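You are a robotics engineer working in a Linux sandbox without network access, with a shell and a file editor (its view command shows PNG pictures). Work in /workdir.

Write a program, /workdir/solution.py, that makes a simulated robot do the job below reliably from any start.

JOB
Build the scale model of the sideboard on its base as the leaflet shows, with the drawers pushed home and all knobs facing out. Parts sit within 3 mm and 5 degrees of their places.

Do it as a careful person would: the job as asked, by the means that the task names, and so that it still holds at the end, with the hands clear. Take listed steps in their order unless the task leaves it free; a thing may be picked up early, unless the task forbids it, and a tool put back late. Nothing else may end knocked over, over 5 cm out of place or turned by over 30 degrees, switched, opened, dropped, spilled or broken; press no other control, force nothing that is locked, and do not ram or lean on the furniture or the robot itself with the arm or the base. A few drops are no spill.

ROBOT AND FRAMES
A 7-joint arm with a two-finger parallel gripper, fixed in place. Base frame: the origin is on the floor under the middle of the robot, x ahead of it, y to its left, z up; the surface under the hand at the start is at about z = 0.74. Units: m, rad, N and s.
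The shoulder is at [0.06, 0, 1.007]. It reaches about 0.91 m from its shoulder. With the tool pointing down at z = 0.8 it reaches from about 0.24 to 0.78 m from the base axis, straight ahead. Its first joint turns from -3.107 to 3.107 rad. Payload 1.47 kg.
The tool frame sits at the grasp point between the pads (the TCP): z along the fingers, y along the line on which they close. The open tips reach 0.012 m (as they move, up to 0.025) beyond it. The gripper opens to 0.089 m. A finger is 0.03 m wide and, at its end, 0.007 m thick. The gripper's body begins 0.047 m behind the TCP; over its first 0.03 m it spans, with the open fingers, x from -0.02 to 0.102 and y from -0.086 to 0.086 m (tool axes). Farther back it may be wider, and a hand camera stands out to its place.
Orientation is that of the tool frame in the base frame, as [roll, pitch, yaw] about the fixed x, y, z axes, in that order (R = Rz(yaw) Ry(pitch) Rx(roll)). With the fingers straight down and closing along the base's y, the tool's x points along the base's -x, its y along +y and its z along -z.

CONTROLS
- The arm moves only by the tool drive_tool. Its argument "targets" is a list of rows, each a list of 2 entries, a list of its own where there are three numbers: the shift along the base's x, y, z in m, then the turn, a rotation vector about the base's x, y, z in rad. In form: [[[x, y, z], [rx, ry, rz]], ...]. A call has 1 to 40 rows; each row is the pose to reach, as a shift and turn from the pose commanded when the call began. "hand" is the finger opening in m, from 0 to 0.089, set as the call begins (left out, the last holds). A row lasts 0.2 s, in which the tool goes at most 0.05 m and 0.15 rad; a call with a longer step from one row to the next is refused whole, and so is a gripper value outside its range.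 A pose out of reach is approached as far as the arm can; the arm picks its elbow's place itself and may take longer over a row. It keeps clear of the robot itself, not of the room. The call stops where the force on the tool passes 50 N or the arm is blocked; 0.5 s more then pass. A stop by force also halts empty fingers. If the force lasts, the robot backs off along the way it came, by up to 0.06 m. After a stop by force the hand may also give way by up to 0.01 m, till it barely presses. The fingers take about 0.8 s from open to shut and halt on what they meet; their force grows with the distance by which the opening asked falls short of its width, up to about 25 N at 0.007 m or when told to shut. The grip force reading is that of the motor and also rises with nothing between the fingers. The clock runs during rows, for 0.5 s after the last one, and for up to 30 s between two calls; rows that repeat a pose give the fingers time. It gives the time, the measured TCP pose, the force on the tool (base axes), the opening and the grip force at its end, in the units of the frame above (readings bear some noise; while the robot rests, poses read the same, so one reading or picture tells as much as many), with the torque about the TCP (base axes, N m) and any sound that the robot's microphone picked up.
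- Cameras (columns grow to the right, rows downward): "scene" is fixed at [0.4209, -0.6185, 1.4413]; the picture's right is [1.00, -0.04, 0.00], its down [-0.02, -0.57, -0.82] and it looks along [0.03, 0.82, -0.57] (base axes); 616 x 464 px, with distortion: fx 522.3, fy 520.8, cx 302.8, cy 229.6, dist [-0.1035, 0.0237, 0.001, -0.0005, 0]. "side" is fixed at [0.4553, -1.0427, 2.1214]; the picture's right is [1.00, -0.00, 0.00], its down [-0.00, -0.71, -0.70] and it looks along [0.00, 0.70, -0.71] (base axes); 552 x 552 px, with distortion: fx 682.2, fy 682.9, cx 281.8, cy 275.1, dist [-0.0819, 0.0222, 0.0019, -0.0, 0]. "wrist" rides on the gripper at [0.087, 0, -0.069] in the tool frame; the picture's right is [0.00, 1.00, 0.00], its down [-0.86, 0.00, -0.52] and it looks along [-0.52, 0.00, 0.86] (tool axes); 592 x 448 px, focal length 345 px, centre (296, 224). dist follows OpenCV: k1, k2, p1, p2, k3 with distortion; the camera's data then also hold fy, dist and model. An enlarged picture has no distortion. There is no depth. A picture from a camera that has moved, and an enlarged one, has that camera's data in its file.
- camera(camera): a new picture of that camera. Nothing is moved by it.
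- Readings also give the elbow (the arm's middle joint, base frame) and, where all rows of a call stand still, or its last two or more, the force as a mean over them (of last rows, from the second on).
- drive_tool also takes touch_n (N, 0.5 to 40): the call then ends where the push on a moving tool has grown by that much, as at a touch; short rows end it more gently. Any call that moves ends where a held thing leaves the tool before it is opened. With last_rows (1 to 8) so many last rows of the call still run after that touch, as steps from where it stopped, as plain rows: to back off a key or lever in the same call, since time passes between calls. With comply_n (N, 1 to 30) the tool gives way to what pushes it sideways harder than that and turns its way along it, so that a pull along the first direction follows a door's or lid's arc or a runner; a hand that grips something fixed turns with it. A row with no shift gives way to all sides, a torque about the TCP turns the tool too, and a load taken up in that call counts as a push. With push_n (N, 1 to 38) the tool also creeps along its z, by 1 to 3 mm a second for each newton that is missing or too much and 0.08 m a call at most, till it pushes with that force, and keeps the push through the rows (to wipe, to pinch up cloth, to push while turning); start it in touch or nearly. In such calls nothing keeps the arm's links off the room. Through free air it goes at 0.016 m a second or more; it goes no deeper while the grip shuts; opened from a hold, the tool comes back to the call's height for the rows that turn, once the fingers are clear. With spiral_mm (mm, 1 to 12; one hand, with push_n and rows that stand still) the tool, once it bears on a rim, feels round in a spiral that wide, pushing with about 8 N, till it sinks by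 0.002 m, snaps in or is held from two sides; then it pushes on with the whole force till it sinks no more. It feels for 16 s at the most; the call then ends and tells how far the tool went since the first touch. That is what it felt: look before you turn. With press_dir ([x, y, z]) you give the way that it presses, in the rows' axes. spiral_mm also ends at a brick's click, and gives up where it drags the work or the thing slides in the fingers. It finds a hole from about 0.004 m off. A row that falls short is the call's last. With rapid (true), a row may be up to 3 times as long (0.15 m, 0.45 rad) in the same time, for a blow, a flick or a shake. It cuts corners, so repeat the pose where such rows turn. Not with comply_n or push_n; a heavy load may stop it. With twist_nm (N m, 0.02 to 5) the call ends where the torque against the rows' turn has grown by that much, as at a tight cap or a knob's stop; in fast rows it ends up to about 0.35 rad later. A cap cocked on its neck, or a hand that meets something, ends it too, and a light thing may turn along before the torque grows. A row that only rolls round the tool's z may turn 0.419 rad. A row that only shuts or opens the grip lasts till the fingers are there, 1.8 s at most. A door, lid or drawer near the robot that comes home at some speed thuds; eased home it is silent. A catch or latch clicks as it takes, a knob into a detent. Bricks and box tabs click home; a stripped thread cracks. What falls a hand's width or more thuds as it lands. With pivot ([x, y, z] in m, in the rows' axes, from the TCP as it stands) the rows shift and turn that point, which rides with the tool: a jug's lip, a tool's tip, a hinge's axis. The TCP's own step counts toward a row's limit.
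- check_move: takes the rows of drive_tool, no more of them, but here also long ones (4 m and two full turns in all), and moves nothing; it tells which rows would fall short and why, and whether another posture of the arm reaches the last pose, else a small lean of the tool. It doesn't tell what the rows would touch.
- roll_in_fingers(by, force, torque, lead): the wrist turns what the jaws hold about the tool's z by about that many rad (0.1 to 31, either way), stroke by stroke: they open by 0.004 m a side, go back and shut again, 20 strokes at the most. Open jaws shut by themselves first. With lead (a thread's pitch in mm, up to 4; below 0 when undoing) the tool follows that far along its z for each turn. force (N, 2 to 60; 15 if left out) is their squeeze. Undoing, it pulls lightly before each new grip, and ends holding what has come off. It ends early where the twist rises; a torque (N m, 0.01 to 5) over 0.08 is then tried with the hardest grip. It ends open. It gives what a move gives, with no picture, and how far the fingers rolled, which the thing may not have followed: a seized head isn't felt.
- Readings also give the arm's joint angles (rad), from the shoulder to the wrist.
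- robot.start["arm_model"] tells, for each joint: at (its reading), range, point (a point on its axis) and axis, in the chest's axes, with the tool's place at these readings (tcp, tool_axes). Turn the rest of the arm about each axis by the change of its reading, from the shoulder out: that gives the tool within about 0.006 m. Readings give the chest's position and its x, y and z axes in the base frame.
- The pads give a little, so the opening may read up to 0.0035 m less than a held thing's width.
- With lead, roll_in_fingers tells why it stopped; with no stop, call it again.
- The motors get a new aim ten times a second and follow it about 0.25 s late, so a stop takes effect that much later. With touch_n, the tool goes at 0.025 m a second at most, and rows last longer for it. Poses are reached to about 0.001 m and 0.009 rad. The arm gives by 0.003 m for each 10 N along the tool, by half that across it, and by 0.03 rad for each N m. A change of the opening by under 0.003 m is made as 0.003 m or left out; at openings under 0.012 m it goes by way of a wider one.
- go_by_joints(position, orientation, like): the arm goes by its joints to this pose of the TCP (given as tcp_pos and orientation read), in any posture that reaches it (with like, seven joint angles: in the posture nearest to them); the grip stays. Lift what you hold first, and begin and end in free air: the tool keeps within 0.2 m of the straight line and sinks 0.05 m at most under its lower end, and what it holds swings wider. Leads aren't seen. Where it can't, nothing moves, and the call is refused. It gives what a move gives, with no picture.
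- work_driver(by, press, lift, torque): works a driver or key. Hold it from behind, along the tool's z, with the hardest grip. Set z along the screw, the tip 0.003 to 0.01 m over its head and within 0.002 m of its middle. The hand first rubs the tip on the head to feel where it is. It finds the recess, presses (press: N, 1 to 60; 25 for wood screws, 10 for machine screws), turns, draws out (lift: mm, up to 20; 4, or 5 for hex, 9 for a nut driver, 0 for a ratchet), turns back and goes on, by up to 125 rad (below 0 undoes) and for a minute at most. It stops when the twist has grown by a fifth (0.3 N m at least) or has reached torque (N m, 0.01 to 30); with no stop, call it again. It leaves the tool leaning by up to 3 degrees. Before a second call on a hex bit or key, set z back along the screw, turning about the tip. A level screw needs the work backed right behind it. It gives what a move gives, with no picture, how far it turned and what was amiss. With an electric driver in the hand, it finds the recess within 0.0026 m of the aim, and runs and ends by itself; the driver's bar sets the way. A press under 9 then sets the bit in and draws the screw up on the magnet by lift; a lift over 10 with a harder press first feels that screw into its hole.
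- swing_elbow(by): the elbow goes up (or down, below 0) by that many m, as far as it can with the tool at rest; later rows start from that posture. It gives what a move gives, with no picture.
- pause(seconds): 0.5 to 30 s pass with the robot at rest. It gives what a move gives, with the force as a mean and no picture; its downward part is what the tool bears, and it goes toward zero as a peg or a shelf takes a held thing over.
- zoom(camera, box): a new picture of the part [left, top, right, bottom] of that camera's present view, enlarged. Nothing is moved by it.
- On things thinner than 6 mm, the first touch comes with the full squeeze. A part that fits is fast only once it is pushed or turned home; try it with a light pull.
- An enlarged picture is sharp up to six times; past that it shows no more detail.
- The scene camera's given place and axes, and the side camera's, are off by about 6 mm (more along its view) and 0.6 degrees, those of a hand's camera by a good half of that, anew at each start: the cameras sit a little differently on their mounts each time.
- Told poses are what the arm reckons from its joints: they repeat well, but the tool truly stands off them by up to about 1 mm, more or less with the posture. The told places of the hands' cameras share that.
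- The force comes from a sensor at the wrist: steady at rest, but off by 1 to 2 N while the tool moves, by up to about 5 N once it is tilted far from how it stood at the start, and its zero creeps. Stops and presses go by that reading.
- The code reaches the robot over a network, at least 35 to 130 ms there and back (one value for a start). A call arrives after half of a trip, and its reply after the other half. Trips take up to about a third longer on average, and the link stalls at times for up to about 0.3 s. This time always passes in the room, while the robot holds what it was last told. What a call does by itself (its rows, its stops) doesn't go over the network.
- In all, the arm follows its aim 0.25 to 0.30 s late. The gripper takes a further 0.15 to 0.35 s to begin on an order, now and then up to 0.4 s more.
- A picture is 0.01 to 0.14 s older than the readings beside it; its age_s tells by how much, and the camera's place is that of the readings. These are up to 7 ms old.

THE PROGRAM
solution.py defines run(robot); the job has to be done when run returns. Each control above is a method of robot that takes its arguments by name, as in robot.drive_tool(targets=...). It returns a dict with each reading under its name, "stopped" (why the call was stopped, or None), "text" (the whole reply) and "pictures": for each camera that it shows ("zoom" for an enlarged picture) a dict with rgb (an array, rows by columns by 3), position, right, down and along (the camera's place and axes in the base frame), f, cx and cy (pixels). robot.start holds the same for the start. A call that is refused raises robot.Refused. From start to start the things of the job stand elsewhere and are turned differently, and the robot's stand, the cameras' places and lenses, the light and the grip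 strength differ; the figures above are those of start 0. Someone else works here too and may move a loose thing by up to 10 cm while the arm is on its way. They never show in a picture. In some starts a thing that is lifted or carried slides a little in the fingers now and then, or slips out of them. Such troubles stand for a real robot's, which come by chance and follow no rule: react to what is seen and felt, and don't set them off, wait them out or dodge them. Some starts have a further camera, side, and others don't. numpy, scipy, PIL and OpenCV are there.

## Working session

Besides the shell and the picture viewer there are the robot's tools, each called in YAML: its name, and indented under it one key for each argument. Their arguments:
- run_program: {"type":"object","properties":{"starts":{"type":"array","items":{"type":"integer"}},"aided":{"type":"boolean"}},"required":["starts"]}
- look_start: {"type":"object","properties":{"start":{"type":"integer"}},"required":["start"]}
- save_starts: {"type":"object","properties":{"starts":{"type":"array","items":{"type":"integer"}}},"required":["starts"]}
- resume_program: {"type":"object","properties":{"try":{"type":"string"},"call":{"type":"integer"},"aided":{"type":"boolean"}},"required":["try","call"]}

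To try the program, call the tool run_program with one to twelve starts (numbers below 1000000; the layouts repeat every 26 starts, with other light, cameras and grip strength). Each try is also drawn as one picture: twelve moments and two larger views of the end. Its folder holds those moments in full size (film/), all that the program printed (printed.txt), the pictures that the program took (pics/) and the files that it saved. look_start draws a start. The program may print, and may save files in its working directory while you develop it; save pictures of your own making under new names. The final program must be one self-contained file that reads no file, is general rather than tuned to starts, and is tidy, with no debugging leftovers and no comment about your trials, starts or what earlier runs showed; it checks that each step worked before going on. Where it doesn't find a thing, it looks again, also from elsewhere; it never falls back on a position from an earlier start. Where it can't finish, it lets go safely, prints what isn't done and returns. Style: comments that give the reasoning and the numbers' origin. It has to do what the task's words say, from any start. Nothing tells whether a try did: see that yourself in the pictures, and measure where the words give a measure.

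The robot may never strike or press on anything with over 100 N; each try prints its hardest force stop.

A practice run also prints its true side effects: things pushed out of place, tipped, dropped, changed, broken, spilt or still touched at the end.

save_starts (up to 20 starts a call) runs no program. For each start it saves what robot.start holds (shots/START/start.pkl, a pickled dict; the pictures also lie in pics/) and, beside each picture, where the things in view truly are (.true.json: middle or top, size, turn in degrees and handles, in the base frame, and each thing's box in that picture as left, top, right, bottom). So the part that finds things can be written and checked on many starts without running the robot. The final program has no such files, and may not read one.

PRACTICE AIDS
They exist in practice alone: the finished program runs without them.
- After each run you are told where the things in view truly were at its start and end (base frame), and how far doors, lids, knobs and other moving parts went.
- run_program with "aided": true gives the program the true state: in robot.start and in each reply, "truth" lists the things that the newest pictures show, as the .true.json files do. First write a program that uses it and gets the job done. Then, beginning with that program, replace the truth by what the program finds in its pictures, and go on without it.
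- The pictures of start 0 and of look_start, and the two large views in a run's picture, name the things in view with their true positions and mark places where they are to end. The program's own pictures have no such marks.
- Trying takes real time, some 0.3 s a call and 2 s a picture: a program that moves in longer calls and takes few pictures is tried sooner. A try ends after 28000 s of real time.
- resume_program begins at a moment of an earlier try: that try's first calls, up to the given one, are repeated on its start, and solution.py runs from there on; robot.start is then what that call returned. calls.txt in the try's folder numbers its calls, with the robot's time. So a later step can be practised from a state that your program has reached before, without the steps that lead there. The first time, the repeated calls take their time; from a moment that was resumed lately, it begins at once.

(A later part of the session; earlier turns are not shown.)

```bash
cd /workdir; cat src/c_arm.py
```

```text
# ---------------------------------------------------------------------------- the arm

OUT_OF_REACH = "out of reach"


class Kinematics:
    """The arm's joints, from the model that the robot gives at the start."""

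    def __init__(self, start):
        model, chest = start["arm_model"], np.eye(4)
        chest[:3, :3] = np.transpose(start["chest axes"])
        chest[:3, 3] = 1000 * np.array(start["chest position"])
        self.zero, self.limits = np.array(model["at"]), np.array(model["range"])
        self.points = apply(chest, 1000 * np.array(model["point"]))
        self.axes = np.array(model["axis"]) @ chest[:3, :3].T
        self.axes /= np.linalg.norm(self.axes, axis=1, keepdims=True)
        self.tool = chest @ pose(1000 * np.array(model["tcp"]),
                                 Rotation.from_matrix(np.transpose(model["tool_axes"])).as_rotvec())
        self.shoulder = self.points[1]
        # The sixth joint can be as far from the shoulder as the straight arm is long. It lies
        # behind the TCP and off the tool's axis, on the side that the last joint turns it to.
        self.length = np.linalg.norm(self.points[3] - self.shoulder) + np.linalg.norm(self.points[5] - self.points[3])
        wrist = apply(inverse(self.tool), self.points[5])
        self.behind, self.aside = -wrist[2], np.hypot(*wrist[:2])

    def spare_reach(self, tool):
        """How much further the arm could stretch with the tool at this pose."""
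        shoulder = apply(inverse(tool), self.shoulder)
        return self.length - np.hypot(np.hypot(*shoulder[:2]) - self.aside, shoulder[2] + self.behind)

    def within_reach(self, tool):
        """The pose, drawn in towards the robot as far as is needed to reach it."""
        inward = (self.shoulder - tool[:3, 3]) * (1, 1, 0)
        for share in np.arange(0, 0.6, 0.004):
            if self.spare_reach(shifted(tool, share * inward)) > 3:
                break
        return shifted(tool, share * inward)

    def forward(self, angles):
        turns = Rotation.from_rotvec(self.axes * (angles - self.zero)[:, None]).as_matrix()
        frame, link, points, axes = np.eye(4), np.eye(4), [], []
        for point, axis, turn in zip(self.points, self.axes, turns):
            points.append(apply(frame, point))
            axes.append(frame[:3, :3] @ axis)
            link[:3, :3], link[:3, 3] = turn, point - turn @ point
            frame = frame @ link
        return frame @ self.tool, np.array(points), np.array(axes)

    def polar(self, tool):
        """Bearing and radius about the first joint, height, then the tool's roll and lean.

        A roll of 0 has the camera on the far side. The last joint follows the roll, and cannot
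        pass through 180 degrees, where the camera faces the robot.
        """
        out = tool[:3, 3] - self.shoulder
        relative = spin(Z, -heading(out)) @ tool @ spin(X, 180)
        lean = np.cross(Z, relative[:3, 2])
        lean *= np.arccos(np.clip(relative[2, 2], -1, 1)) / (np.linalg.norm(lean) + 1e-12)
        roll = heading((pose(turn=-lean) @ relative)[:3, 0])
        return np.array([heading(out), np.hypot(*out[:2]), tool[2, 3], roll, *np.degrees(lean[:2])])

    def from_polar(self, polar):
        bearing, radius, height, roll, *lean = polar
        return (pose((*self.shoulder[:2], height)) @ spin(Z, bearing) @ pose((radius, 0, 0), np.radians([*lean, 0]))
                @ spin(Z, roll) @ spin(X, 180))

    def posture(self, tool):
        """Joint angles for the pose with the elbow straight up, or None."""
        if self.spare_reach(tool) < 2:
            return None
        bearing, _, _, roll, *_ = self.polar(tool)
        angles, free = np.array([np.radians(bearing), 0.2, 0, 1.5, 0, 1.3, -np.radians(roll)]), [0, 1, 3, 4, 5, 6]
        for _ in range(40):
            reached, points, axes = self.forward(angles)
            # A radian is weighed as 300 mm, about the length of the hand.
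            error = np.r_[tool[:3, 3] - reached[:3, 3], 300 * turn_of(tool @ inverse(reached))]
            if np.linalg.norm(error) < 0.3:
                inside = (angles > self.limits[:, 0] + 0.05) & (angles < self.limits[:, 1] - 0.05)
                return angles if inside.all() else None
            slope = np.r_[np.cross(axes, reached[:3, 3] - points).T, 300 * axes.T][:, free]
            step = slope.T @ np.linalg.solve(slope @ slope.T + 25 * np.eye(6), error)
            angles[free] += step * min(1.0, 0.5 / np.abs(step).max())
        return None

    def strain(self, tool):
        """0 for an easy pose; it grows near the limits of reach and roll and with a straight wrist."""
        angles = self.posture(tool)
        if angles is None or abs(angles[6]) > 2.85:
            return np.inf
        return (max(0.0, 1 - self.spare_reach(tool) / 15) + 2 * max(0.0, abs(angles[6]) - 2.3)
                + 8 * max(0.0, 0.35 - angles[5]) + max(0.0, abs(angles[4]) - 1.2))


class Arm:
    """Moves the hand and takes its pictures.

    Poses are kept in the frame that the camera's told pose implies: that reading has no noise,
    while the TCP's reading has a small steady offset from it and some noise.
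    """

    def __init__(self, robot):
        self.robot, self.joints, self.camera = robot, Kinematics(robot.start), Camera(robot, "wrist")
        # The reading has 0.15 mm of noise; its offset may be 0.7 mm and the mount's 3 mm.
        self.bias, self.normal, self.right = np.zeros(3), np.diag(np.repeat([0.15 / 0.7, 0.15 / 3], 3) ** 2), np.zeros(6)
        self.read(robot.start)
        self.anchor(robot.start["pictures"]["wrist"])

    def read(self, reply):
        self.reading = pose(1000 * np.array(reply["tcp_pos"]), Rotation.from_euler("xyz", reply["orientation"]).as_rotvec())
        self.at = shifted(self.reading, self.bias)
        self.opening = 1000 * reply["gripper_width"]
        self.angles = np.array(reply["joint angles"])
        self.force = np.array(reply["contact_force"])

    def anchor(self, picture):
        """Takes the pose at which the picture was taken as the one that the next rows start from.

        The reading's offset stays put in the room and the mount's turns with the tool, so least
        squares over all pictures tell them apart.
        """
        tool = told_camera(picture) @ inverse(MOUNT)
        rows = np.c_[np.eye(3), tool[:3, :3]]
        self.normal += rows.T @ rows
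        self.right += rows.T @ (tool - self.reading)[:3, 3]
        self.bias, mount = np.linalg.solve(self.normal, self.right).reshape(2, 3)
        self.at = self.aim = tool @ pose(-mount)

    def look(self, points=()):
        """A view of the hand camera, enlarged to the points."""
        picture = self.camera.picture(self.at @ MOUNT, points, 12.0)
        self.anchor(picture)
        return View(picture, self.camera.lens, fingers(self.opening).grown(0.7).at(self.at))

    def solids(self):
        """The hand, and the links as bars 130 mm thick: what the arm hides from the fixed cameras."""
        points = self.joints.forward(self.angles)[1]
        whole = hand(self.opening).at(self.at)
        for start, end in itertools.pairwise([points[1] - 300 * Z, points[1], points[3], points[5]]):
            axes = np.linalg.qr(np.c_[end - start, X, Y])[0]
            whole += Solids(axes, (start + end) / 2, (np.linalg.norm(end - start) / 2 + 50, 65, 65))
        return whole

    def follow(self, path, **options):
        """Drives through the poses; gives the reason if the robot stops on the way."""
        path = list(path)
        while path:
            rows = []
            # A call has 40 rows at most, and a rotation vector is only clear below half a turn.
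            while path and len(rows) < 40 and angle_between(path[0], self.aim) < 170:
                last = path.pop(0)
                rows.append([((last[:3, 3] - self.aim[:3, 3]) / 1000).tolist(), turn_of(last @ inverse(self.aim)).tolist()])
            reply = self.robot.drive_tool(targets=rows, **options)
            self.read(reply)
            if reply["stopped"] or OUT_OF_REACH in reply["text"]:
                self.aim = self.at
                if "left the tool" in (reply["stopped"] or ""):
                    raise Trouble("the part slipped out of the fingers")
                return reply["stopped"] or OUT_OF_REACH
            self.aim = last
        return None

    def line(self, goal, step=45.0, start=None):
        """Rows along a straight line, within the limits of 50 mm and 0.15 rad a row."""
        start = self.aim if start is None else start
        turn = turn_of(goal @ inverse(start))
        count = int(np.ceil(max(distance(goal, start) / step, np.linalg.norm(turn) / 0.14, 1)))
        return [pose(start[:3, 3] + share * (goal - start)[:3, 3], share * turn) @ pose(turn=turn_of(start))
                for share in np.arange(1, count + 1) / count]

    def go(self, goal, step=45.0, **options):
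        """A straight move; the repeated last row lets the arm, which follows late, come to rest."""
        return self.follow(self.line(goal, step) + [goal], **options)

    def feel(self, goal, force=5.0):
        """A straight move that ends at a touch; gives how far short of the goal it ended.

        A stop takes effect 0.25 s late, so the first and last 9 mm, where touches are due, go at
        7.5 mm/s. 5 N is well above the sensor's error of 2 N and too little to shift a held part.
        """
        way = goal[:3, 3] - self.aim[:3, 3]
        way /= np.linalg.norm(way)
        rows = self.line(goal, 1.5)
        rows = rows[:6] + rows[6:-6][2::3] + rows[6:][-6:]
        if not self.follow(rows + [goal], touch_n=force):
            return 0.0
        left = max(0.0, (goal - self.at)[:3, 3] @ way)
        self.aim = shifted(goal, -left * way)
        return left

    def rub(self, path, force):
        """Follows the path while pressing down; the first rows give the force time to build up."""
        self.follow([self.aim] * 3 + path, push_n=force, press_dir=[0, 0, -1])
        self.aim = self.at

    def grip(self, opening):
        self.follow([self.aim], hand=opening / 1000)

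    def rise(self, height):
        """Goes straight up, as far as the arm's reach allows."""
        path = [self.aim]
        for rise in np.arange(40, height + 40 - self.aim[2, 3], 40):
            path += self.line(self.joints.within_reach(shifted(self.aim, rise * Z)), 48.0, path[-1])
        self.follow(path)

    def unfold(self):
        """Goes by the joints, high over the bench, into the posture with the elbow up and the camera on the far side."""
        bearing = self.joints.polar(self.aim)[0]
        self.rise(TABLE + 420)
        for limit, radius in itertools.product((70, 35, 0), (520, 440)):
            goal = self.joints.from_polar([np.clip(bearing, -limit, limit), radius, TABLE + 460, 0, 0, 0])
            try:
                self.read(self.robot.go_by_joints(
                    position=(goal[:3, 3] / 1000).tolist(), like=self.joints.posture(goal).tolist(),
                    orientation=Rotation.from_matrix(goal[:3, :3]).as_euler("xyz").tolist()))
            except self.robot.Refused:
                continue
            self.aim = self.at
            return

    def routes(self, goal):
        """Ways to the goal: up, round the first joint and down; the low and direct ones first."""
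        first, last = self.joints.polar(self.aim), self.joints.polar(goal)
        for rise, radius in sorted(itertools.product(range(0, 330, 20), (2000, 520, 400)),
                                   key=lambda way: way[0] + 60 * (way[1] < 2000) + 30 * (way[1] < 500)):
            corners = [first]
            for end, inward in ((first, False), (first, True), (last, True), (last, False)):
                corner = end.copy()
                corner[2] = max(first[2], last[2]) + rise
                corner[1] = min(end[1], radius) if inward else end[1]
                corners.append(corner)
            corners.append(last)
            path = [self.aim]
            for start, end in zip(corners, corners[1:]):
                change = np.abs(end - start)
                length = np.linalg.norm([np.radians(change[0]) * max(start[1], end[1]), change[1], change[2]])
                turn = abs((end - start)[0] + (end - start)[3]) + np.hypot(*change[4:])
                count = int(np.ceil(max(length / 42, turn / 7.5) - 0.01))
                for k in range(1, count + 1):
                    between = self.joints.within_reach(self.joints.from_polar(start + (end - start) * k / count))
                    path += self.line(between, 48.0, path[-1])
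                # A repeated row keeps the arm, which follows late, from cutting the corner.
                path += path[-1:] * (count > 0)
            yield path + self.line(goal, 48.0, path[-1])

    def free_route(self, goal, body, obstacles):
        ends = [(end, body.at(end).gap(obstacles)) for end in (self.aim, goal)]

        def clear(tool):
            # 20 mm covers tracking and the obstacles' uncertainty; less will do right over the ends.
            needed = min([20.0] + [gap - 1.5 + 0.5 * np.linalg.norm((tool - end)[:2, 3]) for end, gap in ends])
            return body.at(tool).gap(obstacles, 25.0) > needed

        for path in self.routes(goal):
            if all(clear(tool) for start, end in itertools.pairwise(path) for tool in self.line(end, 22.0, start)):
                return path[1:]
        raise Trouble("there is no free way for the hand")

    def travel(self, goal, obstacles, load=None, opening=None):
        """Goes to the goal through free air, with the load (in the tool frame) clear of everything."""
        body, options = hand(self.opening) + (load or Solids()), {}
        if opening is not None:
            body, options = body + fingers(opening), {"hand": opening / 1000}
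        # The elbow wanders, as the third joint shows, until the first joint is at its end.
        for wound_up in (load is None and abs(self.angles[2]) > 0.7, True):
            if wound_up:
                self.unfold()
            stopped = self.follow(self.free_route(goal, body, obstacles), **options)
            if stopped != OUT_OF_REACH:
                break
        if stopped:
            raise Trouble(f"the arm stopped on its way: {stopped}")

    def view_poses(self, point, away, obstacles, rolls=(0, 45, -45, 90, -90, 135, -135), slants=(0, 15, 31, -15, -30)):
        """Poses from which the camera sees the point; the easy ones, and those listed early, first."""
        options = []
        for (rank, slant), (order, roll) in itertools.product(enumerate(slants), enumerate(rolls)):
            upright = spin(Z, heading(point - self.joints.shoulder) + roll) @ spin(X, 180)
            tool = upright @ spin(Y, np.degrees(np.arcsin(-MOUNT[0, 2])) - slant)
            tool = shifted(tool, point - apply(tool @ MOUNT, (0, 0, away)))
            if hand(WIDEST).at(tool).gap(obstacles) > 20:
                options.append((0.3 * rank + 0.05 * order + self.joints.strain(tool), tool))
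        tools = [tool for cost, tool in sorted(options, key=lambda option: option[0]) if cost < np.inf]
        if not tools:
            raise Trouble("the camera cannot get over the spot")
        return tools
```

```bash
cd /workdir; cat src/e_bench.py
```

```text
# ---------------------------------------------------------------------------- the bench

BENCH_TOP = Solids.of([block(3000, 3000, (TABLE - 100, TABLE))])
ON_BENCH = pose(TABLE * Z)
# Along and across the base, this covers all of the bench that the arm reaches.
WORK_AREA = (-750, 800), (-350, 480)


class Part(Thing):
    """A part of the kit, or a holder."""

    def __init__(self, kind, frame):
        super().__init__(kind.shape, frame)
        self.kind, self.seated = kind, False


def resting(shape, turn=np.eye(4)):
    """The pose of the shape, turned so, on the bench top under the robot's origin."""
    return shifted(turn, (TABLE - shape.solids.at(turn).span(Z)[0]) * Z)


def redness(views, points, blockers):
    """(R - G) / (R + G) at each point: below 0 on the green bench, about 0.2 on the dark wood."""
    total = sum(view.colours(points) * view.shows(points, blockers)[:, None] for view in views)
    return (total[:, 0] - total[:, 1]) / (total[:, 0] + total[:, 1] + 1)


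class Bench:
    """What stands where, and the looks by which it is found out."""

    def __init__(self, arm):
        self.arm, self.base, self.fixtures, self.holders, self.parts = arm, None, [], [], []
        self.green = self.top = None
        self.cameras = [Camera(arm.robot, name) for name in arm.robot.start["pictures"] if name != "wrist"]

    def things(self, *without):
        return [thing for thing in self.fixtures + self.holders + self.parts if thing not in without]

    def obstacles(self, *without):
        return BENCH_TOP + solids_of(self.things(*without))

    def holder_of(self, part):
        return next((holder for holder in self.holders if holder.solids().gap(part.solids()) < 2), None)

    def move_to_view(self, point, away, **choices):
        self.arm.travel(self.arm.view_poses(point, away, self.obstacles(), **choices)[0], self.obstacles(), opening=WIDEST)

    def look_at(self, point, away, points=(), **choices):
        self.move_to_view(point, away, **choices)
        return self.arm.look(points)

    def watch(self, points, margin=15.0):
        """A view of the points from each fixed camera."""
        return [View(camera.picture(camera.whole.told, points, margin), camera.lens, self.arm.solids())
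                for camera in self.cameras]

    def sweep(self, bearings, radius):
        """Pictures straight down from 0.6 m above the bench, well above all that stands on it."""
        tools = [self.arm.joints.from_polar([bearing, radius, TABLE + 490, 0, 0, -31.1]) for bearing in bearings]
        if distance(tools[-1], self.arm.at) < distance(tools[0], self.arm.at):
            tools.reverse()
        views = []
        for tool in tools:
            self.arm.travel(tool, self.obstacles(), opening=WIDEST)
            views.append(self.arm.look())
        return views

    def detect(self, plan, shape, rests, count, known, headings=360, plausible=lambda frame: True):
        """Up to count good fits of the shape that overlap neither each other nor the known things."""
        blockers, spread = solids_of(known), leeway(6, 6, 0.7, 0.3, 0.3, 4)
        fits = []
        for rest in rests:
            for guess in plan.candidates(shape, rest, 3 + 2 * count, headings):
                # From above, a drawer looks much the same whichever way it is turned.
                for turn in (0, 90, 180, 270) if shape is DRAWER.shape else (0,):
                    turned = pose(guess[:3, 3]) @ spin(Z, turn) @ pose(turn=turn_of(guess))
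                    fits.append(refine(plan.views, shape, turned, spread, blockers, reaches=(6, 3, 2)))
        found = []
        for fit in sorted(fits, key=lambda fit: -fit.evidence):
            solids = shape.solids.at(fit.frame)
            if len(found) < count and fit.score > 0.62 and solids.gap(blockers) > -4 and plausible(fit.frame):
                found.append(fit)
                blockers += solids
        return found

    def find_base(self, views):
        plan = Plan(views, np.eye(4), (-300, 850), (-850, 850))
        found = self.detect(plan, BASE, [pose(BASE_TOP * Z)], 1, [], 180)
        if not found:
            raise Trouble("the base is not to be seen")
        frame = pose((*found[0].frame[:2, 3], BASE_TOP)) @ spin(Z, heading(found[0].frame[:3, 0]))
        self.base = Thing(BASE, frame if frame[:2, 1] @ frame[:2, 3] > 0 else frame @ spin(Z, 180))

    def calibrate(self, views):
        """Fits the base, which is level and at a known height, together with the camera's seat.

        It takes views from near and far, with the hand turned as it will be at work. The seat is
        off by up to 10 mm, too far for the edges to draw it in. So the base is first found in
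        each view by itself: the shift of the camera that makes these agree is the first guess.
        """
        lens, base = self.arm.camera.lens, self.base
        lens.offset = np.eye(4)
        rows, places, close_ups = [np.r_[0, 0, 0, 3 * Z]], [3 * BASE_TOP], []
        for x, away, roll, slant in ((0, 330, 0, 0), (-90, 240, 90, 31), (0, 240, 0, 31), (90, 240, -90, 31)):
            view = self.look_at(apply(base.frame, (x, 0, 0)), away, rolls=(roll, 0), slants=(slant, 15))
            fit = locate([view], BASE, base.frame, leeway(24, 24, 12, 0, 0, 1), leeway(5, 5, 5, 0.3, 0.3, 1),
                         Solids(), step=2.0)
            close_ups.append(view)
            if fit.score > 0.7:
                rows += list(np.c_[-view.told[:3, :3], np.eye(3)])
                places += list(fit.frame[:3, 3])
        guess = np.linalg.lstsq(np.r_[rows, 0.1 * np.eye(6)[:3]], np.r_[places, 0, 0, 0], rcond=None)[0]
        lens.offset = pose(guess[:3])
        fit = refine(views + close_ups, BASE, pose((*guess[3:5], BASE_TOP), turn_of(base.frame)),
                     leeway(8, 8, 0.3, 0.05, 0.05, 2), Solids(), reaches=(6, 4, 3, 2, 1, 0.6), calibrate=True)
        if fit.score < 0.75:
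            lens.offset = np.eye(4)
            raise Trouble("the base does not fit its pictures")
        base.frame = fit.frame

    def find_leaflet(self, views):
        """It stands somewhere behind the base and matters only as an obstacle."""
        def fit_from(frame, span):
            return locate(views, LEAFLET, frame, leeway(span, span, 0, 0, 0, span / 3.5), leeway(8, 8, 1, 0.5, 0.5, 3),
                          Solids(), step=5.0)

        guesses = [self.base.frame @ pose((x, y, TABLE - BASE_TOP)) for x in (-160, 0, 160) for y in (180, 330)]
        fits = [fit_from(fit_from(guess, 80).frame, 30) for guess in guesses]
        best = max(fits, key=lambda fit: fit.shown * (fit.score - 0.4))
        return [Thing(LEAFLET, best.frame)] if best.score > 0.45 else []

    def map_top(self, views):
        """Notes where the bare green top shows, on a 10 mm grid; its hull is the bench's outline."""
        grid = np.array(list(itertools.product(range(-700, 700, 10), range(-400, 300, 10), [TABLE - BASE_TOP])))
        points = apply(self.base.frame, grid)
        red = redness(views, points, Solids())
        green = (red < np.percentile(red, 15) / 2).reshape(140, 70).astype(np.uint8)
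        self.green = points[cv2.morphologyEx(green, cv2.MORPH_OPEN, np.ones((3, 3))).ravel() > 0, :2]
        self.top = cv2.convexHull(self.green.astype(np.float32))

    def inside(self, point):
        """How far the point lies within the bench's outline."""
        return cv2.pointPolygonTest(self.top, (float(point[0]), float(point[1])), True)

    def bare_spots(self, radius):
        """Middles of free round patches of the bench, those within easy reach first."""
        tree, spots = cKDTree(self.green), []
        filled = tree.query_ball_point(self.green, radius, return_length=True)
        middles = self.green[filled >= 0.98 * filled.max()]
        things = solids_of(self.things())
        for middle in sorted(middles, key=lambda point: abs(np.linalg.norm(point - self.arm.joints.shoulder[:2]) - 520)):
            if all(np.linalg.norm(middle - spot[:2]) > 45 for spot in spots):
                if Solids.of([block(1.6 * radius, 1.6 * radius, (0, 50))]).at(pose((*middle, TABLE))).gap(things) > 5:
                    spots.append(np.r_[middle, 0])
                    yield spots[-1]

    def find_kit(self, views):
        """The holders and the loose parts, roughly. Until stock is taken, a holder counts as full."""
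        plan = Plan(views, self.base.frame, *WORK_AREA)
        holders, parts = [], []
        for kind in (TRAY, BOARD_RACK, WALL_RACK):
            found = self.detect(plan, kind.full, [ON_BENCH], 1, self.fixtures + holders, 360 if kind is TRAY else 180)
            if not found:
                raise Trouble(f"the {kind.name} is not to be seen")
            holders.append(Part(kind, found[0].frame))
            holders[-1].shape = kind.full

        def dark(frame):
            return np.median(redness(views, apply(frame, np.linspace((-170, 0, 6), (170, 0, 6), 30)), Solids())) > 0.06

        for kind, count, options in ((PLANK, 2, {"headings": 180, "plausible": dark}), (DRAWER, 3, {})):
            found = self.detect(plan, kind.shape, [resting(kind.shape)], count, self.fixtures + holders + parts, **options)
            if len(found) < count:
                raise Trouble(f"a {kind.name} is not to be seen")
            parts += [Part(kind, fit.frame) for fit in found]
        self.holders, self.parts = holders, parts

    def take_stock(self, thing):
        """Looks down on a holder from three sides and tells which part stands in which spot."""
        holder = thing.kind
        spots = np.array([spot[:3, 3] for spot in holder.spots])
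        along = np.eye(3)[np.ptp(spots, axis=0).argmax()]
        top = holder.full.solids.span(Z)[1] * Z
        corners = thing.solids().corners()
        views = [self.look_at(apply(thing.frame, top + offset * along), 230, corners) for offset in (-90, 0, 90)]
        thing.frame = refine(views, holder.full, thing.frame, leeway(3, 3, 0.5, 0.2, 0.2, 1), self.obstacles(thing),
                             reaches=(3, 2, 1)).frame
        fits = {}
        for k, spot in enumerate(holder.spots):
            blockers = Shape.joined(holder.members[:k + 1] + holder.members[k + 2:]).solids.at(thing.frame)
            for kind in set(holder.kinds):
                # Uprights may lean in their slots, about their feet.
                foot = thing.frame @ spot @ pose(kind.shape.solids.span(Z)[0] * Z)
                spans = leeway(1, 1, 0, 0, 4 * (holder is WALL_RACK), 0)
                turns = (0,) if any(turn[2, 2] > 0 for turn in kind.alike[1:]) else (0, 180)
                fits[k, kind] = max((locate(views, kind.shape, thing.frame @ spot @ spin(Z, turn), spans,
                                            leeway(2, 2, 0.5, 2, 2, 1), blockers, foot) for turn in turns),
                                    key=lambda fit: fit.evidence)
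        kinds = max(itertools.permutations(holder.kinds), key=lambda order: sum(fits[entry].evidence for entry in enumerate(order)))
        thing.shape = holder.shape
        self.parts += [Part(kind, fits[k, kind].frame) for k, kind in enumerate(kinds)]

    def settle(self, camera, views):
        """Corrects a fixed camera's pose by what the hand camera has found; gives whether that worked."""
        things = [thing for thing in self.things() if thing.shape is not LEAFLET]
        whole, told = Shape.joined([(thing.shape, thing.frame) for thing in things]), camera.whole.told
        # It is told to within about 6 mm and 0.6 degrees; the search covers three times that.
        fit = locate(views, whole, np.eye(4), leeway(0, 0, 0, 2, 2, 2), leeway(6, 6, 12, 0.5, 0.5, 0.5),
                     self.obstacles(*things), told, step=4.0)
        camera.lens.offset = inverse(told) @ inverse(fit.frame) @ told
        return fit.score > 0.6

    def survey(self):
        """Finds everything; while something is missing, pictures from other places are added."""
        views, calibrated = [], False
        for bearings, radius in ((range(-90, 109, 33), 560), (range(-75, 106, 30), 420), (range(-80, 101, 20), 640)):
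            views += self.sweep(bearings, radius)
            try:
                if not calibrated:
                    self.find_base(views)
                    self.fixtures = [self.base] + self.find_leaflet(views)
                    self.calibrate(views)
                    calibrated = True
                self.map_top(views)
                self.find_kit(views)
                break
            except Trouble as trouble:
                missing = trouble
        else:
            raise missing
        outline = solids_of([self.base] + self.holders).corners()
        watched = []
        for holder in sorted(self.holders, key=lambda holder: heading(holder.frame[:3, 3])):
            self.take_stock(holder)
            watched.append(self.watch(outline, 30.0))
        self.cameras = [camera for camera, views in zip(self.cameras, zip(*watched)) if self.settle(camera, views)]

    def follow_holder(self, views, holder, missing):
        """Finds a holder anew, since it is loose, and moves its parts with it."""
        moving = [holder] + [part for part in self.parts if self.holder_of(part) is holder]
        whole = Shape.joined([(thing.shape, inverse(holder.frame) @ thing.frame) for thing in moving if thing is not missing])
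        known = self.things(missing, *moving)
        fit = refine(views, whole, holder.frame, leeway(3, 3, 0.3, 0.1, 0.1, 2), solids_of(known), reaches=(4, 2, 1))
        if fit.score < 0.6:
            plan = Plan(views, holder.frame @ spin(Z, -60), (-300, 300), (-300, 300))
            fit = next(iter(self.detect(plan, whole, [ON_BENCH], 1, known, 120)), Fit(holder.frame))
        change = fit.frame @ inverse(holder.frame)
        for thing in moving:
            thing.frame = change @ thing.frame

    def remeasure(self, views, part, missing):
        """Measures a part that may have been knocked; an upright leans in its slot by up to 9 degrees."""
        foot = part.frame @ pose(part.shape.solids.span(Z)[0] * Z)
        fit = locate(views, part.shape, part.frame, leeway(3, 3, 0, 0, 12 * (part.kind in (END, DIVIDER)), 0),
                     leeway(2, 2, 0.5, 1, 2, 2), self.obstacles(part, missing), foot)
        if fit.score > 0.6:
            part.frame = fit.frame

    def recognise(self, views, part, guesses):
        """Takes the best of the guesses at the part's body, tried each way round; gives whether one fits."""
        kind, blockers, spread = part.kind, self.obstacles(part), leeway(4, 4, 4, 6, 6, 6)
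        # A part may stand in a holder's slot, and reach 3.4 mm into the model's grooves.
        solid = self.obstacles(part, *self.holders)

        def best_first(fits, overlap):
            return sorted((fit for fit in fits if kind.body.solids.at(fit.frame).gap(solid) > -overlap
                           and kind.shape.solids.at(fit.frame).gap(blockers) < 5), key=lambda fit: -fit.evidence)

        bodies = best_first((refine(views, kind.body, guess, spread, blockers, reaches=(5, 2, 1))
                             for guess in [part.frame, *guesses]), 9.0)
        fits = best_first((refine(views, kind.shape, body.frame @ turn, spread, blockers, reaches=(6, 3, 2, 1, 0.6))
                           for body in bodies[:3] for turn in kind.mistakes()), 5.0)
        stay = refine(views, kind.shape, part.frame, spread / 4, blockers)
        # A few edges fit by chance almost anywhere, so a new pose needs about a whole view's worth.
        best = max([stay] + [fit for fit in fits if fit.evidence > 35], key=lambda fit: fit.evidence)
        print("  recognised", [(round(float(f.score), 2), round(f.shown), f.frame[:3, 3].round().tolist()) for f in [stay] + fits[:3]])  # DEV
        if best.score < 0.7:
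            return False
        sunk = TABLE - kind.shape.solids.at(best.frame).span(Z)[0]
        part.frame = shifted(best.frame, sunk * Z * (sunk > -1.5))
        return True

    def flat_guesses(self, plan, kind):
        rests = [resting(kind.body, turn) for turn in (np.eye(4), spin(X, 90), spin(Y, 90))]
        return [guess for rest in rests[:1 if kind is PLANK else 3] for guess in plan.candidates(kind.body, rest, 10, 180)]

    def search_near(self, views, part, middle):
        """Brings the things round the middle up to date, then looks for the part among the edges that are left."""
        for holder in self.holders:
            if np.linalg.norm(holder.frame[:3, 3] - middle) < 200:
                self.follow_holder(views, holder, part)
        for other in self.parts:
            if other is not part and not other.seated and np.linalg.norm(other.frame[:3, 3] - middle) < 100:
                self.remeasure(views, other, part)
        body, solid, strays = part.kind.body, self.obstacles(part, *self.holders), Strays(views, middle, self.things(part))

        def allowed(frame):
            return self.inside(frame[:3, 3]) > 0 and body.solids.at(frame).gap(solid, 0.0) > -6

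        guesses = self.flat_guesses(Plan(views, pose(middle), (-300, 300), (-300, 300)), part.kind)
        for span in (70, 150):
            guesses += strays.poses(body, middle - (span, span, 45), middle + (span, span, 75), allowed)[:8]
        return self.recognise(views, part, guesses)

    def look_about(self, middle):
        """Six views of a spot from places far apart, and those of the fixed cameras."""
        arm = self.arm
        tools = arm.view_poses(middle, 300, self.obstacles())
        chosen, views = tools[:1], []
        while len(chosen) < min(6, len(tools)):
            chosen.append(max(tools, key=lambda tool: min(distance(tool @ MOUNT, other @ MOUNT) for other in chosen)))
        for tool in sorted(chosen, key=lambda tool: arm.joints.polar(tool)[3]):
            arm.travel(tool, self.obstacles(), opening=WIDEST)
            # The arm may hide the spot from the fixed cameras, so they look at the start and at the end.
            views += [arm.look()] + (self.watch(middle, 170.0) if not views else [])
        return views + self.watch(middle, 170.0)

    def find_again(self, part, spot):
        """Looks for a part that has fallen or been moved: round the spot first, then all over the bench."""
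        for radius in (560, 420, 640, None):
            over_base = self.base.solids().gap(Solids(np.eye(3), spot, (0, 0, 500))) < 0
            middle = np.r_[spot[:2], 45 + (BASE_TOP if over_base else TABLE)]
            if self.search_near(self.look_about(middle), part, middle):
                return
            if radius:
                views = self.sweep(range(-84, 109, 16), radius)
                self.recognise(views, part, self.flat_guesses(Plan(views, self.base.frame, *WORK_AREA), part.kind))
                spot = part.frame[:3, 3]
        raise Trouble(f"a {part.kind.name} is lost")
```

```bash
cd /workdir; cat src/f_job.py
```

```text
# ---------------------------------------------------------------------------- planning

def way_out(tool):
    """The steepest way up that runs along the pads."""
    way = Z - tool[2, 1] * tool[:3, 1]
    return way / np.linalg.norm(way)


class Move:
    """A part, the grasp on it, and the pose in which it is to be let go at a place."""

    def __init__(self, part, grasp, place, goal):
        self.part, self.grasp, self.place, self.goal = part, grasp, place, goal
        self.tool, self.opening, self.depth = grasp.tool, grasp.opening, grasp.depth


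class Drag:
    """A part, the tool's pose on it as the shut fingertips bear on it, and the shift that frees it."""

    def __init__(self, part, tool, shift):
        self.part, self.tool, self.shift, self.opening, self.depth = part, inverse(part.frame) @ tool, shift, 0.0, 5.0


class Planner:
    """Works out, without moving, how the hand can bring a part to its place."""

    def __init__(self, joints, bench):
        self.joints, self.bench = joints, bench

    def effort(self, tool, openings, obstacles, way=-Z, stroke=0.0):
        """What it costs the hand to come to this pose along the way and to leave it upwards."""
        # Leaning by more than about 65 degrees, the wrist would come down to the bench.
        if tool[2, 2] > -0.4 or min(map(self.joints.spare_reach, (tool, shifted(tool, -way * (stroke + 20))))) < 2:
            return np.inf
        body, least = sum((fingers(opening) for opening in openings), HAND_BODY), 5.0
        for shift in (0 * Z, 10 * way_out(tool), 25 * way_out(tool), -way * stroke / 2):
            least = body.at(shifted(tool, shift)).gap(obstacles, least)
            if least < 0.6:
                return np.inf
        return 0.3 * max(0.0, 3 - least) + self.joints.strain(tool)

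    def effort_at(self, place, tool, grasp, obstacles):
        """The least effort of delivering to the place, and how far short of it the part is let go."""
        for short in place.shorts:
            effort = self.effort(shifted(tool, -short * place.way), (grasp.width, grasp.release), obstacles,
                                 place.way, place.stroke - short)
            if effort < np.inf:
                break
        return effort, short

    def direct(self, parts, places, limit=np.inf):
        """The easiest move of one of the parts to one of the places, or None."""
        best = None
        for part in parts if places else ():
            obstacles = self.bench.obstacles(part)
            for grasp in itertools.takewhile(lambda grasp: grasp.cost < limit, part.kind.grasps):
                taking = grasp.cost + self.effort(part.frame @ grasp.tool, (grasp.width, grasp.opening), obstacles)
                if taking < limit and hand(grasp.opening - 2).at(grasp.tool).gap(part.shape.solids) > 0:
                    for place, turn in itertools.product(places, part.kind.alike):
                        cost = taking + self.effort_at(place, place.frame @ turn @ grasp.closed, grasp, obstacles)[0]
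                        if cost < limit:
                            best, limit = Move(part, grasp, place, place.frame @ turn), cost
        return best

    def easy_from(self, part, frame, place, limit):
        """Whether the part could go straight to the place if it lay at this pose."""
        kept, part.frame = part.frame, frame
        move = self.direct([part], [place], limit)
        part.frame = kept
        return move is not None

    def stages(self, kind, rests):
        """Places where a part can be set down to be taken anew: free spots of its holder, and bare bench."""
        for holder in self.bench.holders:
            for spot, turn in itertools.product(holder.kind.spots if kind in holder.kind.kinds else (), (0, 180)):
                frame = holder.frame @ spot @ spin(Z, turn)
                if all(np.linalg.norm((frame - part.frame)[:2, 3]) > 12 for part in self.bench.parts):
                    yield Place(kind, frame, -Z, 18, holder=holder)
        middles = itertools.islice(self.bench.bare_spots(np.linalg.norm(kind.size) / 2 + 8), 8 if rests else 0)
        for middle, turn, rest in itertools.product(middles, range(0, 360, 45), rests):
            yield Place(kind, pose(middle) @ spin(Z, turn) @ resting(kind.shape, rest), -Z, 3)

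    def drag(self, parts, place):
        """The shortest drag after which one of the parts can go straight to the place, or None."""
        for length, part, angle in itertools.product((20, 35, 55, 80, 110), parts, range(-90, 270, 45)):
            way = (self.bench.base.frame @ spin(Z, angle))[:3, 0]
            others = solids_of(self.bench.things(part))
            room = min(part.solids().gap(others) - 0.5, 4.0)
            # It goes 10 mm further than needed, since it may lag behind the fingers.
            shift = (length + 10) * way
            if (all(part.solids().at(pose(share * shift)).gap(others) > room for share in np.linspace(0.2, 1, 5))
                    and self.bench.inside(part.frame[:3, 3] + shift) > 25
                    and self.easy_from(part, shifted(part.frame, length * way), place, 3.0)):
                tool = self.press_on(part, part.frame[:3, 3], -Z, shift)
                if tool is not None:
                    return Drag(part, tool, shift)
        return None

    def press_on(self, part, point, way, shift):
        """The easiest pose in which the shut fingertips, coming along the way towards the point,
        meet the part, and from which they are free to make the shift; or None."""
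        obstacles, best, limit = self.bench.obstacles(part).grown(1.5), None, np.inf
        for lean, turn, axis in itertools.product((0, -15, 15, -30, 30), range(0, 360, 90), (X, Y)):
            tool = spin(Z, heading(part.frame[:3, 0]) + turn) @ spin(X, 180) @ spin(axis, lean)
            corners = fingers(0.0).at(tool).corners().reshape(-1, 3)
            tip = corners[corners[:, 2] < corners[:, 2].min() + 0.5].mean(0)
            tool = touching(shifted(tool, point - tip), way, 0.0, part.solids())
            cost = abs(lean) / 20 + (axis is Y) + sum(self.effort(shifted(tool, share * shift), (0.0,), obstacles)
                                                      for share in (0, 0.5, 1))
            if cost < limit:
                best, limit = tool, cost
        return best

    def next_step(self, parts, place):
        """A move to the place, or else a move or a drag that makes one possible."""
        kind = place.kind
        step = (self.direct(parts, [place])
                or self.direct(parts, [stage for stage in self.stages(kind, kind.rests[:1])
                                       if self.easy_from(parts[0], stage.frame, place, 1.0)])
                or self.drag(parts, place)
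                # A part that lies upside down is turned over in two quarter turns.
                or self.direct([part for part in parts if part.frame[2, 2] < -0.5], list(self.stages(kind, kind.rests[1:]))))
        if step is None:
            raise Trouble(f"no {kind.name} can be taken so that it goes in its place")
        return step


# ---------------------------------------------------------------------------- the job

class Builder:
    """Picks parts up and puts them in their places."""

    def __init__(self, arm, bench):
        self.arm, self.bench, self.planner = arm, bench, Planner(arm.joints, bench)
        # The part in the hand, the grasp on it, its pose in the tool frame and where it came from.
        self.part = self.grasp = self.held = self.origin = None

    def holding(self):
        return self.part is not None and abs(self.arm.opening - self.grasp.width) < 2.0

    # ------------------------------------------------------------------------ seeing

    def look_round(self, part, place, frame):
        """Views of the part, at about this pose, and its place; also the hand's error against the place.

        The arm's own idea of its pose is off by up to 1 mm, differently in each posture, and the
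        fixed cameras' by as much. So each view is first shifted to agree with the things round
        the place. The fixed cameras matter: the hand's camera sees a pinched board edge on.
        """
        points = (part.shape.solids.at(frame) + part.shape.solids.at(place.frame)).corners()
        guides = [place.holder] if place.holder else [self.bench.base] + [
            wall for wall in self.bench.parts if wall.seated and wall.kind in (END, DIVIDER)]
        guide = Shape.joined([(thing.shape, inverse(place.frame) @ thing.frame) for thing in guides])
        blockers = self.bench.obstacles(part, *guides) + part.shape.solids.at(frame)
        views, errors = [self.arm.look(points)] + self.bench.watch(points), []
        for view in views:
            fit = refine([view], guide, place.frame, leeway(1, 1, 0.3, 0.03, 0.03, 0.15), blockers)
            errors.append(place.frame @ inverse(fit.frame) if fit.score > 0.6 else np.eye(4))
            view.told = errors[-1] @ view.told
        views[0].robot = views[0].robot.at(errors[0])
        return views, errors[0]

    def look_in_hand(self, place):
        """Measures how the part sits between the pads; gives the shift of the place, as the arm reckons."""
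        part = self.part
        if not self.holding():
            raise Trouble(f"the {part.kind.name} has left the fingers")
        views, error = self.look_round(part, place, self.arm.at @ self.held)
        tool, others = error @ self.arm.at, self.bench.obstacles(part)
        pivot = tool @ pose((tip_reach(self.grasp.width) - self.grasp.depth / 2) * Z)
        spread = leeway(1.0, 0.7, 1.0, 0.7, 1.0, 0.7)
        fit = refine(views, part.shape, tool @ self.held, spread, others, pivot)
        # Between flat pads it can only slide along them and turn about their normal.
        for span, turn, step in ((10, 15, 1.0), (26, 60, 2.0)):
            if step == 1.0 or fit.score < 0.7:
                slid = locate(views, part.shape, tool @ self.held, leeway(span, 0, span, 0, turn, 0), step * spread,
                              others, pivot, step)
                fit = slid if slid.score > fit.score + 0.03 else fit
        if fit.score < 0.55:
            raise Trouble(f"the {part.kind.name} does not sit in the hand as it should")
        self.held = inverse(tool) @ fit.frame
        return inverse(error)

    def come_over(self, step):
        """Goes over the step's part and measures it from there; gives whether it lies as was planned for."""
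        arm, part, before = self.arm, step.part, step.part.frame
        tool = before @ step.tool
        hover = arm.joints.within_reach(shifted(tool, (step.depth + 35) * way_out(tool)))
        stations = [hover]
        if part.kind is PLANK:
            # Its ends are out of sight from the middle.
            stations.insert(0, arm.joints.within_reach(shifted(hover, 150 * hover[:3, 0] * (1, 1, 0) + 70 * Z)))
        views = []
        for station in stations:
            arm.travel(station, self.bench.obstacles(), opening=step.opening)
            views.append(arm.look(part.solids().corners()))
        # One view tells height and tilt less well than they are known, so at first these are held.
        fit = Fit(before)
        for span, turn, slack, grid in ((6, 4, 1, 1.0), (6, 4, 3, 1.0), (20, 15, 2, 2.0)):
            if fit.score < 0.8:
                found = locate(views, part.shape, before, leeway(span, span, 0, 0, 0, turn),
                               leeway(2, 2, 0.4 * slack, 0.5 * slack, 0.5 * slack, 1.5), self.bench.obstacles(part), step=grid)
                fit = found if found.score > fit.score + 0.05 else fit
        if fit.score < 0.7:
            raise Trouble(f"the {part.kind.name} is not where it was")
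        part.frame = fit.frame
        return distance(part.frame, before) < 4 and angle_between(part.frame, before) < 3

    def look_at_seat(self, part, place):
        """Measures a part that has been let go at its place; if the hand hides it, also from the front."""
        arm, views, along = self.arm, [], np.abs(place.way @ place.frame[:3, :3])
        arm.go(arm.joints.within_reach(shifted(arm.aim, 30 * Z)), hand=max(arm.opening, 50.0) / 1000)
        for rolls in (None, (135, -135), (-135, 135)):
            if rolls:
                self.bench.move_to_view(place.frame[:3, 3], 260, rolls=(*rolls, 90, -90, 0), slants=(31, 15))
            views += self.look_round(part, place, place.frame)[0]
            fit = locate(views, part.shape, place.frame, leeway(*(2 + 11 * along), 0, 1.2, 0), leeway(*(1 + along), 1, 1, 1),
                         self.bench.obstacles(part), place.frame)
            print(f"  seated: {apply(inverse(place.frame), fit.frame[:3, 3]).round(1)} {angle_between(fit.frame, place.frame):.1f} {fit.score:.2f}/{fit.shown:.0f} proud {place.proud(fit.frame, part.shape.points).max():.1f}")  # DEV
            if fit.score > 0.7 and fit.shown > 45:
                break
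        if fit.score < 0.6 or not place.holds(fit.frame):
            raise Trouble(f"the {part.kind.name} is not in its place")
        part.frame = fit.frame

    # ------------------------------------------------------------------------ handling

    def pick(self, part, grasp, place):
        """Takes the part and lifts it free; from inside the place, it is drawn out the way it went in."""
        arm = self.arm
        tool = part.frame @ grasp.tool
        stopped = arm.go(shifted(tool, (grasp.depth + 5) * way_out(tool)))
        if not stopped and fingers(grasp.width).at(tool).gap(BENCH_TOP) < 1.5:
            # A thin part leaves no room for error in height, so the bench is felt for. The fingers
            # grow longer as they close.
            arm.feel(shifted(tool, -8 * Z), 3.0)
            tool = shifted(arm.aim, (0.6 - tool[2, 2] * (tip_reach(grasp.width) - tip_reach(grasp.opening))) * Z)
            arm.go(tool)
        elif stopped or arm.feel(tool) > 1.0:
            raise Trouble(f"the fingers met something on their way to the {part.kind.name}")
        # 12 mm under the width gives the full squeeze, and keeps the tips off the bench if they miss.
        arm.grip(grasp.width - 12 if grasp.width > 24 else 0.0)
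        self.part, self.grasp, self.held = part, grasp, inverse(grasp.closed)
        if not self.holding():
            raise Trouble(f"the fingers did not close on the {part.kind.name}")
        if place.holds(part.frame):
            stuck = arm.feel(shifted(tool, -(place.stroke + 5) * place.way), 8.0)
        else:
            self.origin = Place(part.kind, part.frame, -Z, 18, holder=self.bench.holder_of(part))
            stuck = arm.go(shifted(tool, 20 * Z), 10.0)
        if stuck:
            raise Trouble(f"the {part.kind.name} did not come free")

    def drag(self, part, tool, shift):
        """Slides the part over the bench under the fingertips, whose rubber grips better than the bench."""
        arm = self.arm
        arm.go(shifted(tool, 6 * Z))
        arm.feel(shifted(tool, -3 * Z), 4.0)
        start = arm.aim
        arm.rub(arm.line(shifted(start, shift), 5.0), 6.0)
        part.frame = shifted(part.frame, (arm.at - start)[:3, 3] * (1, 1, 0))
        arm.go(shifted(arm.aim, 25 * Z))

    def slide_in(self, tool, way, beyond):
        """Feels along the way to the tool pose, giving way to chamfers; gives how far short it ends."""
        arm, unloaded = self.arm, self.arm.force
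        for _ in range(4):
            left = arm.feel(shifted(tool, beyond * way)) - beyond
            if left < 1.2:
                break
            # Pressed 2 mm further, about 5 N, a chamfer pushes towards the opening.
            stop = arm.aim
            arm.follow([shifted(stop, 2.0 * way)] * 2)
            push = arm.force - unloaded
            aside = push - (push @ way) * way
            print(f"  left {left:.1f} push {(push @ tool[:3, :3]).round(1)}")  # DEV
            if np.linalg.norm(aside) < 0.8 and -push @ way > 1.5:
                break
            nudge = 0.5 * aside / max(np.linalg.norm(aside), 0.8)
            tool = shifted(tool, nudge)
            arm.go(shifted(stop, nudge - way))
        return left

    def put(self, place, goal):
        """Brings the held part along the place's way, by touch, and lets it go."""
        arm, part, obstacles = self.arm, self.part, self.bench.obstacles(self.part)

        def tool_at(shift, back):
            return shifted(shift @ goal @ inverse(self.held), place.lift - back * place.way)

        arm.travel(tool_at(np.eye(4), place.stroke + 25), obstacles, part.shape.solids.at(self.held))
        shift = self.look_in_hand(place)
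        across = [axis for axis in goal[:3, :3].T if abs(axis @ place.way) < 0.5]
        # Clearances and chamfers take up about 1 mm, so after two misses it is tried that far to each side.
        for offset in ((0, 0), (0, 0), (1, 0), (-1, 0), (0, 1), (0, -1)):
            for _ in range(3):
                if arm.go(tool_at(shift, place.stroke + 4)):
                    raise Trouble(f"the {part.kind.name} touched something")
                shift = shifted(self.look_in_hand(place), np.dot(offset, across))
                if distance(tool_at(shift, place.stroke + 4), arm.aim) < 2.0:
                    break
            effort, short = self.planner.effort_at(place, goal @ inverse(self.held), self.grasp, obstacles)
            if effort == np.inf:
                raise Trouble(f"the {part.kind.name} has slid too far in the fingers")
            arm.go(tool_at(shift, place.stroke + 3))
            # The walls are loose, and would tip if a drawer were pushed far beyond home.
            left = self.slide_in(tool_at(shift, short), place.way, 0.0 if short else 2.0 if place.lift.any() else 3.5)
            print(f"  left {left:.1f} short {short}")  # DEV
            if left < 1.2:
                self.release(shifted(goal, -short * place.way))
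                return
        raise Trouble(f"the {part.kind.name} does not go in")

    def release(self, frame):
        arm = self.arm
        arm.grip(self.grasp.release)
        self.part.frame, self.part = frame, None
        arm.go(shifted(arm.aim, (self.grasp.depth + 6) * way_out(arm.aim)), 15.0)

    def push_home(self, part, place):
        """Pushes the part where it stands proudest, with shut fingertips; gives how far short it stays."""
        arm, kind = self.arm, part.kind
        # A drawer is pushed by its knob, and the others on top: in the middle, or at an end that is up.
        points = [(0, -46, -3)] if kind is DRAWER else [kind.size * (x, 0, 0.5) for x in (0, -0.35, 0.35)]
        proud = place.proud(part.frame, points)
        point = points[proud.argmax() if np.ptp(proud) > 2 else 0]
        back = -(proud.max() + 6) * place.way
        seen, part.frame = part.frame, place.frame
        home = self.planner.press_on(part, apply(place.frame, point), place.way, back)
        part.frame = seen
        if home is None:
            raise Trouble(f"the fingers cannot get at the {kind.name}")
        arm.travel(shifted(home, back), self.bench.obstacles(), opening=0.0)
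        left = arm.feel(shifted(home, 2 * place.way), 4.0) - 2
        print(f"  pushed {left:.1f}")  # DEV
        if left > 1.5 and kind is PLANK:
            # It rests on the tenons. Turns 1 mm apart cannot pass over their 1.2 mm chamfers.
            arm.rub([shifted(arm.aim, spin(Z, 360 * radius)[:3, 0] * radius) for radius in np.linspace(0.5, 3.5, 36)], 5.0)
            left = (home - arm.at)[:3, 3] @ place.way
            print(f"  rubbed {left:.1f}")  # DEV
        arm.go(shifted(home, back), 15.0)
        return left

    def seat(self, part, place):
        """Sees that a part at its place is home, and pushes it if it is not."""
        def proud():
            return place.proud(part.frame, part.shape.points).max()

        for _ in range(3):
            felt_home = proud() > 1.0 and self.push_home(part, place) < 1.5
            self.look_at_seat(part, place)
            # The pictures tell the depth to about 1.5 mm; a touch is surer.
            if proud() < (4.0 if felt_home else 2.2):
                part.frame, part.seated = place.frame, True
                return
        raise Trouble(f"the {part.kind.name} does not go home")

    def put_back(self):
        """Returns the held part to where it came from; if it does not go in there, it is set on top."""
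        arm = self.arm
        try:
            self.put(self.origin, self.origin.frame)
        except Trouble:
            if self.holding():
                tool = self.origin.frame @ inverse(self.held)
                arm.travel(shifted(tool, 50 * Z), self.bench.obstacles(self.part), self.part.shape.solids.at(self.held))
                arm.feel(shifted(tool, -10 * Z))
                self.release(arm.at @ self.held)

    def recover(self, part, place):
        """Frees the hand and finds out where the part is now."""
        arm = self.arm
        spot = (arm.at @ self.held if self.part else part.frame)[:3, 3]
        if self.holding():
            inside = place.holds(arm.at @ self.held)
            if arm.feel(shifted(arm.aim, -place.way * place.stroke if inside else 20 * Z), 8.0) > 5:
                self.release(arm.at @ self.held)
            else:
                self.put_back()
            spot = (arm.at @ self.held if self.part else part.frame)[:3, 3]
        self.part = None
        arm.go(arm.joints.within_reach(shifted(arm.aim, 40 * way_out(arm.aim))), 15.0)
        self.bench.find_again(part, spot)

    def fill(self, place):
        """Brings a part home to the place, and begins anew from wherever a mishap leaves it."""
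        parts = [part for part in self.bench.parts if part.kind is place.kind and not part.seated]
        part, tried_seating, troubles = parts[0], False, []
        for _ in range(16):
            try:
                inside = place.holds(part.frame)
                tried_seating = inside and not tried_seating
                if tried_seating:
                    self.seat(part, place)
                    return
                step = self.planner.next_step([part] if inside else parts, place)
                part = step.part
                if not self.come_over(step):
                    continue
                if isinstance(step, Drag):
                    self.drag(part, part.frame @ step.tool, step.shift)
                else:
                    self.pick(part, step.grasp, place)
                    self.put(step.place, step.goal)
            except Trouble as trouble:
                troubles.append(str(trouble))
                if troubles.count(str(trouble)) > 4:
                    raise
                print(f"Trying again: {trouble}.")
                self.recover(part, place)
        raise Trouble(f"the {place.kind.name} could not be brought home")


def run(robot):
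    arm = Arm(robot)
    bench = Bench(arm)
    builder, places = Builder(arm, bench), [place for step in STEPS for place in step]
    try:
        arm.unfold()
        bench.survey()
        while places:
            builder.fill(places[0].at(bench.base.frame))
            places.pop(0)
    except (Trouble, robot.Refused) as trouble:
        print(f"Stopped: {trouble}. Not in place: {', '.join(place.kind.name for place in places)}.")
        with contextlib.suppress(Trouble, robot.Refused):
            if builder.holding():
                builder.put_back()
    else:
        print("The sideboard is built.")
    with contextlib.suppress(Trouble, robot.Refused):
        arm.rise(TABLE + 300)
```

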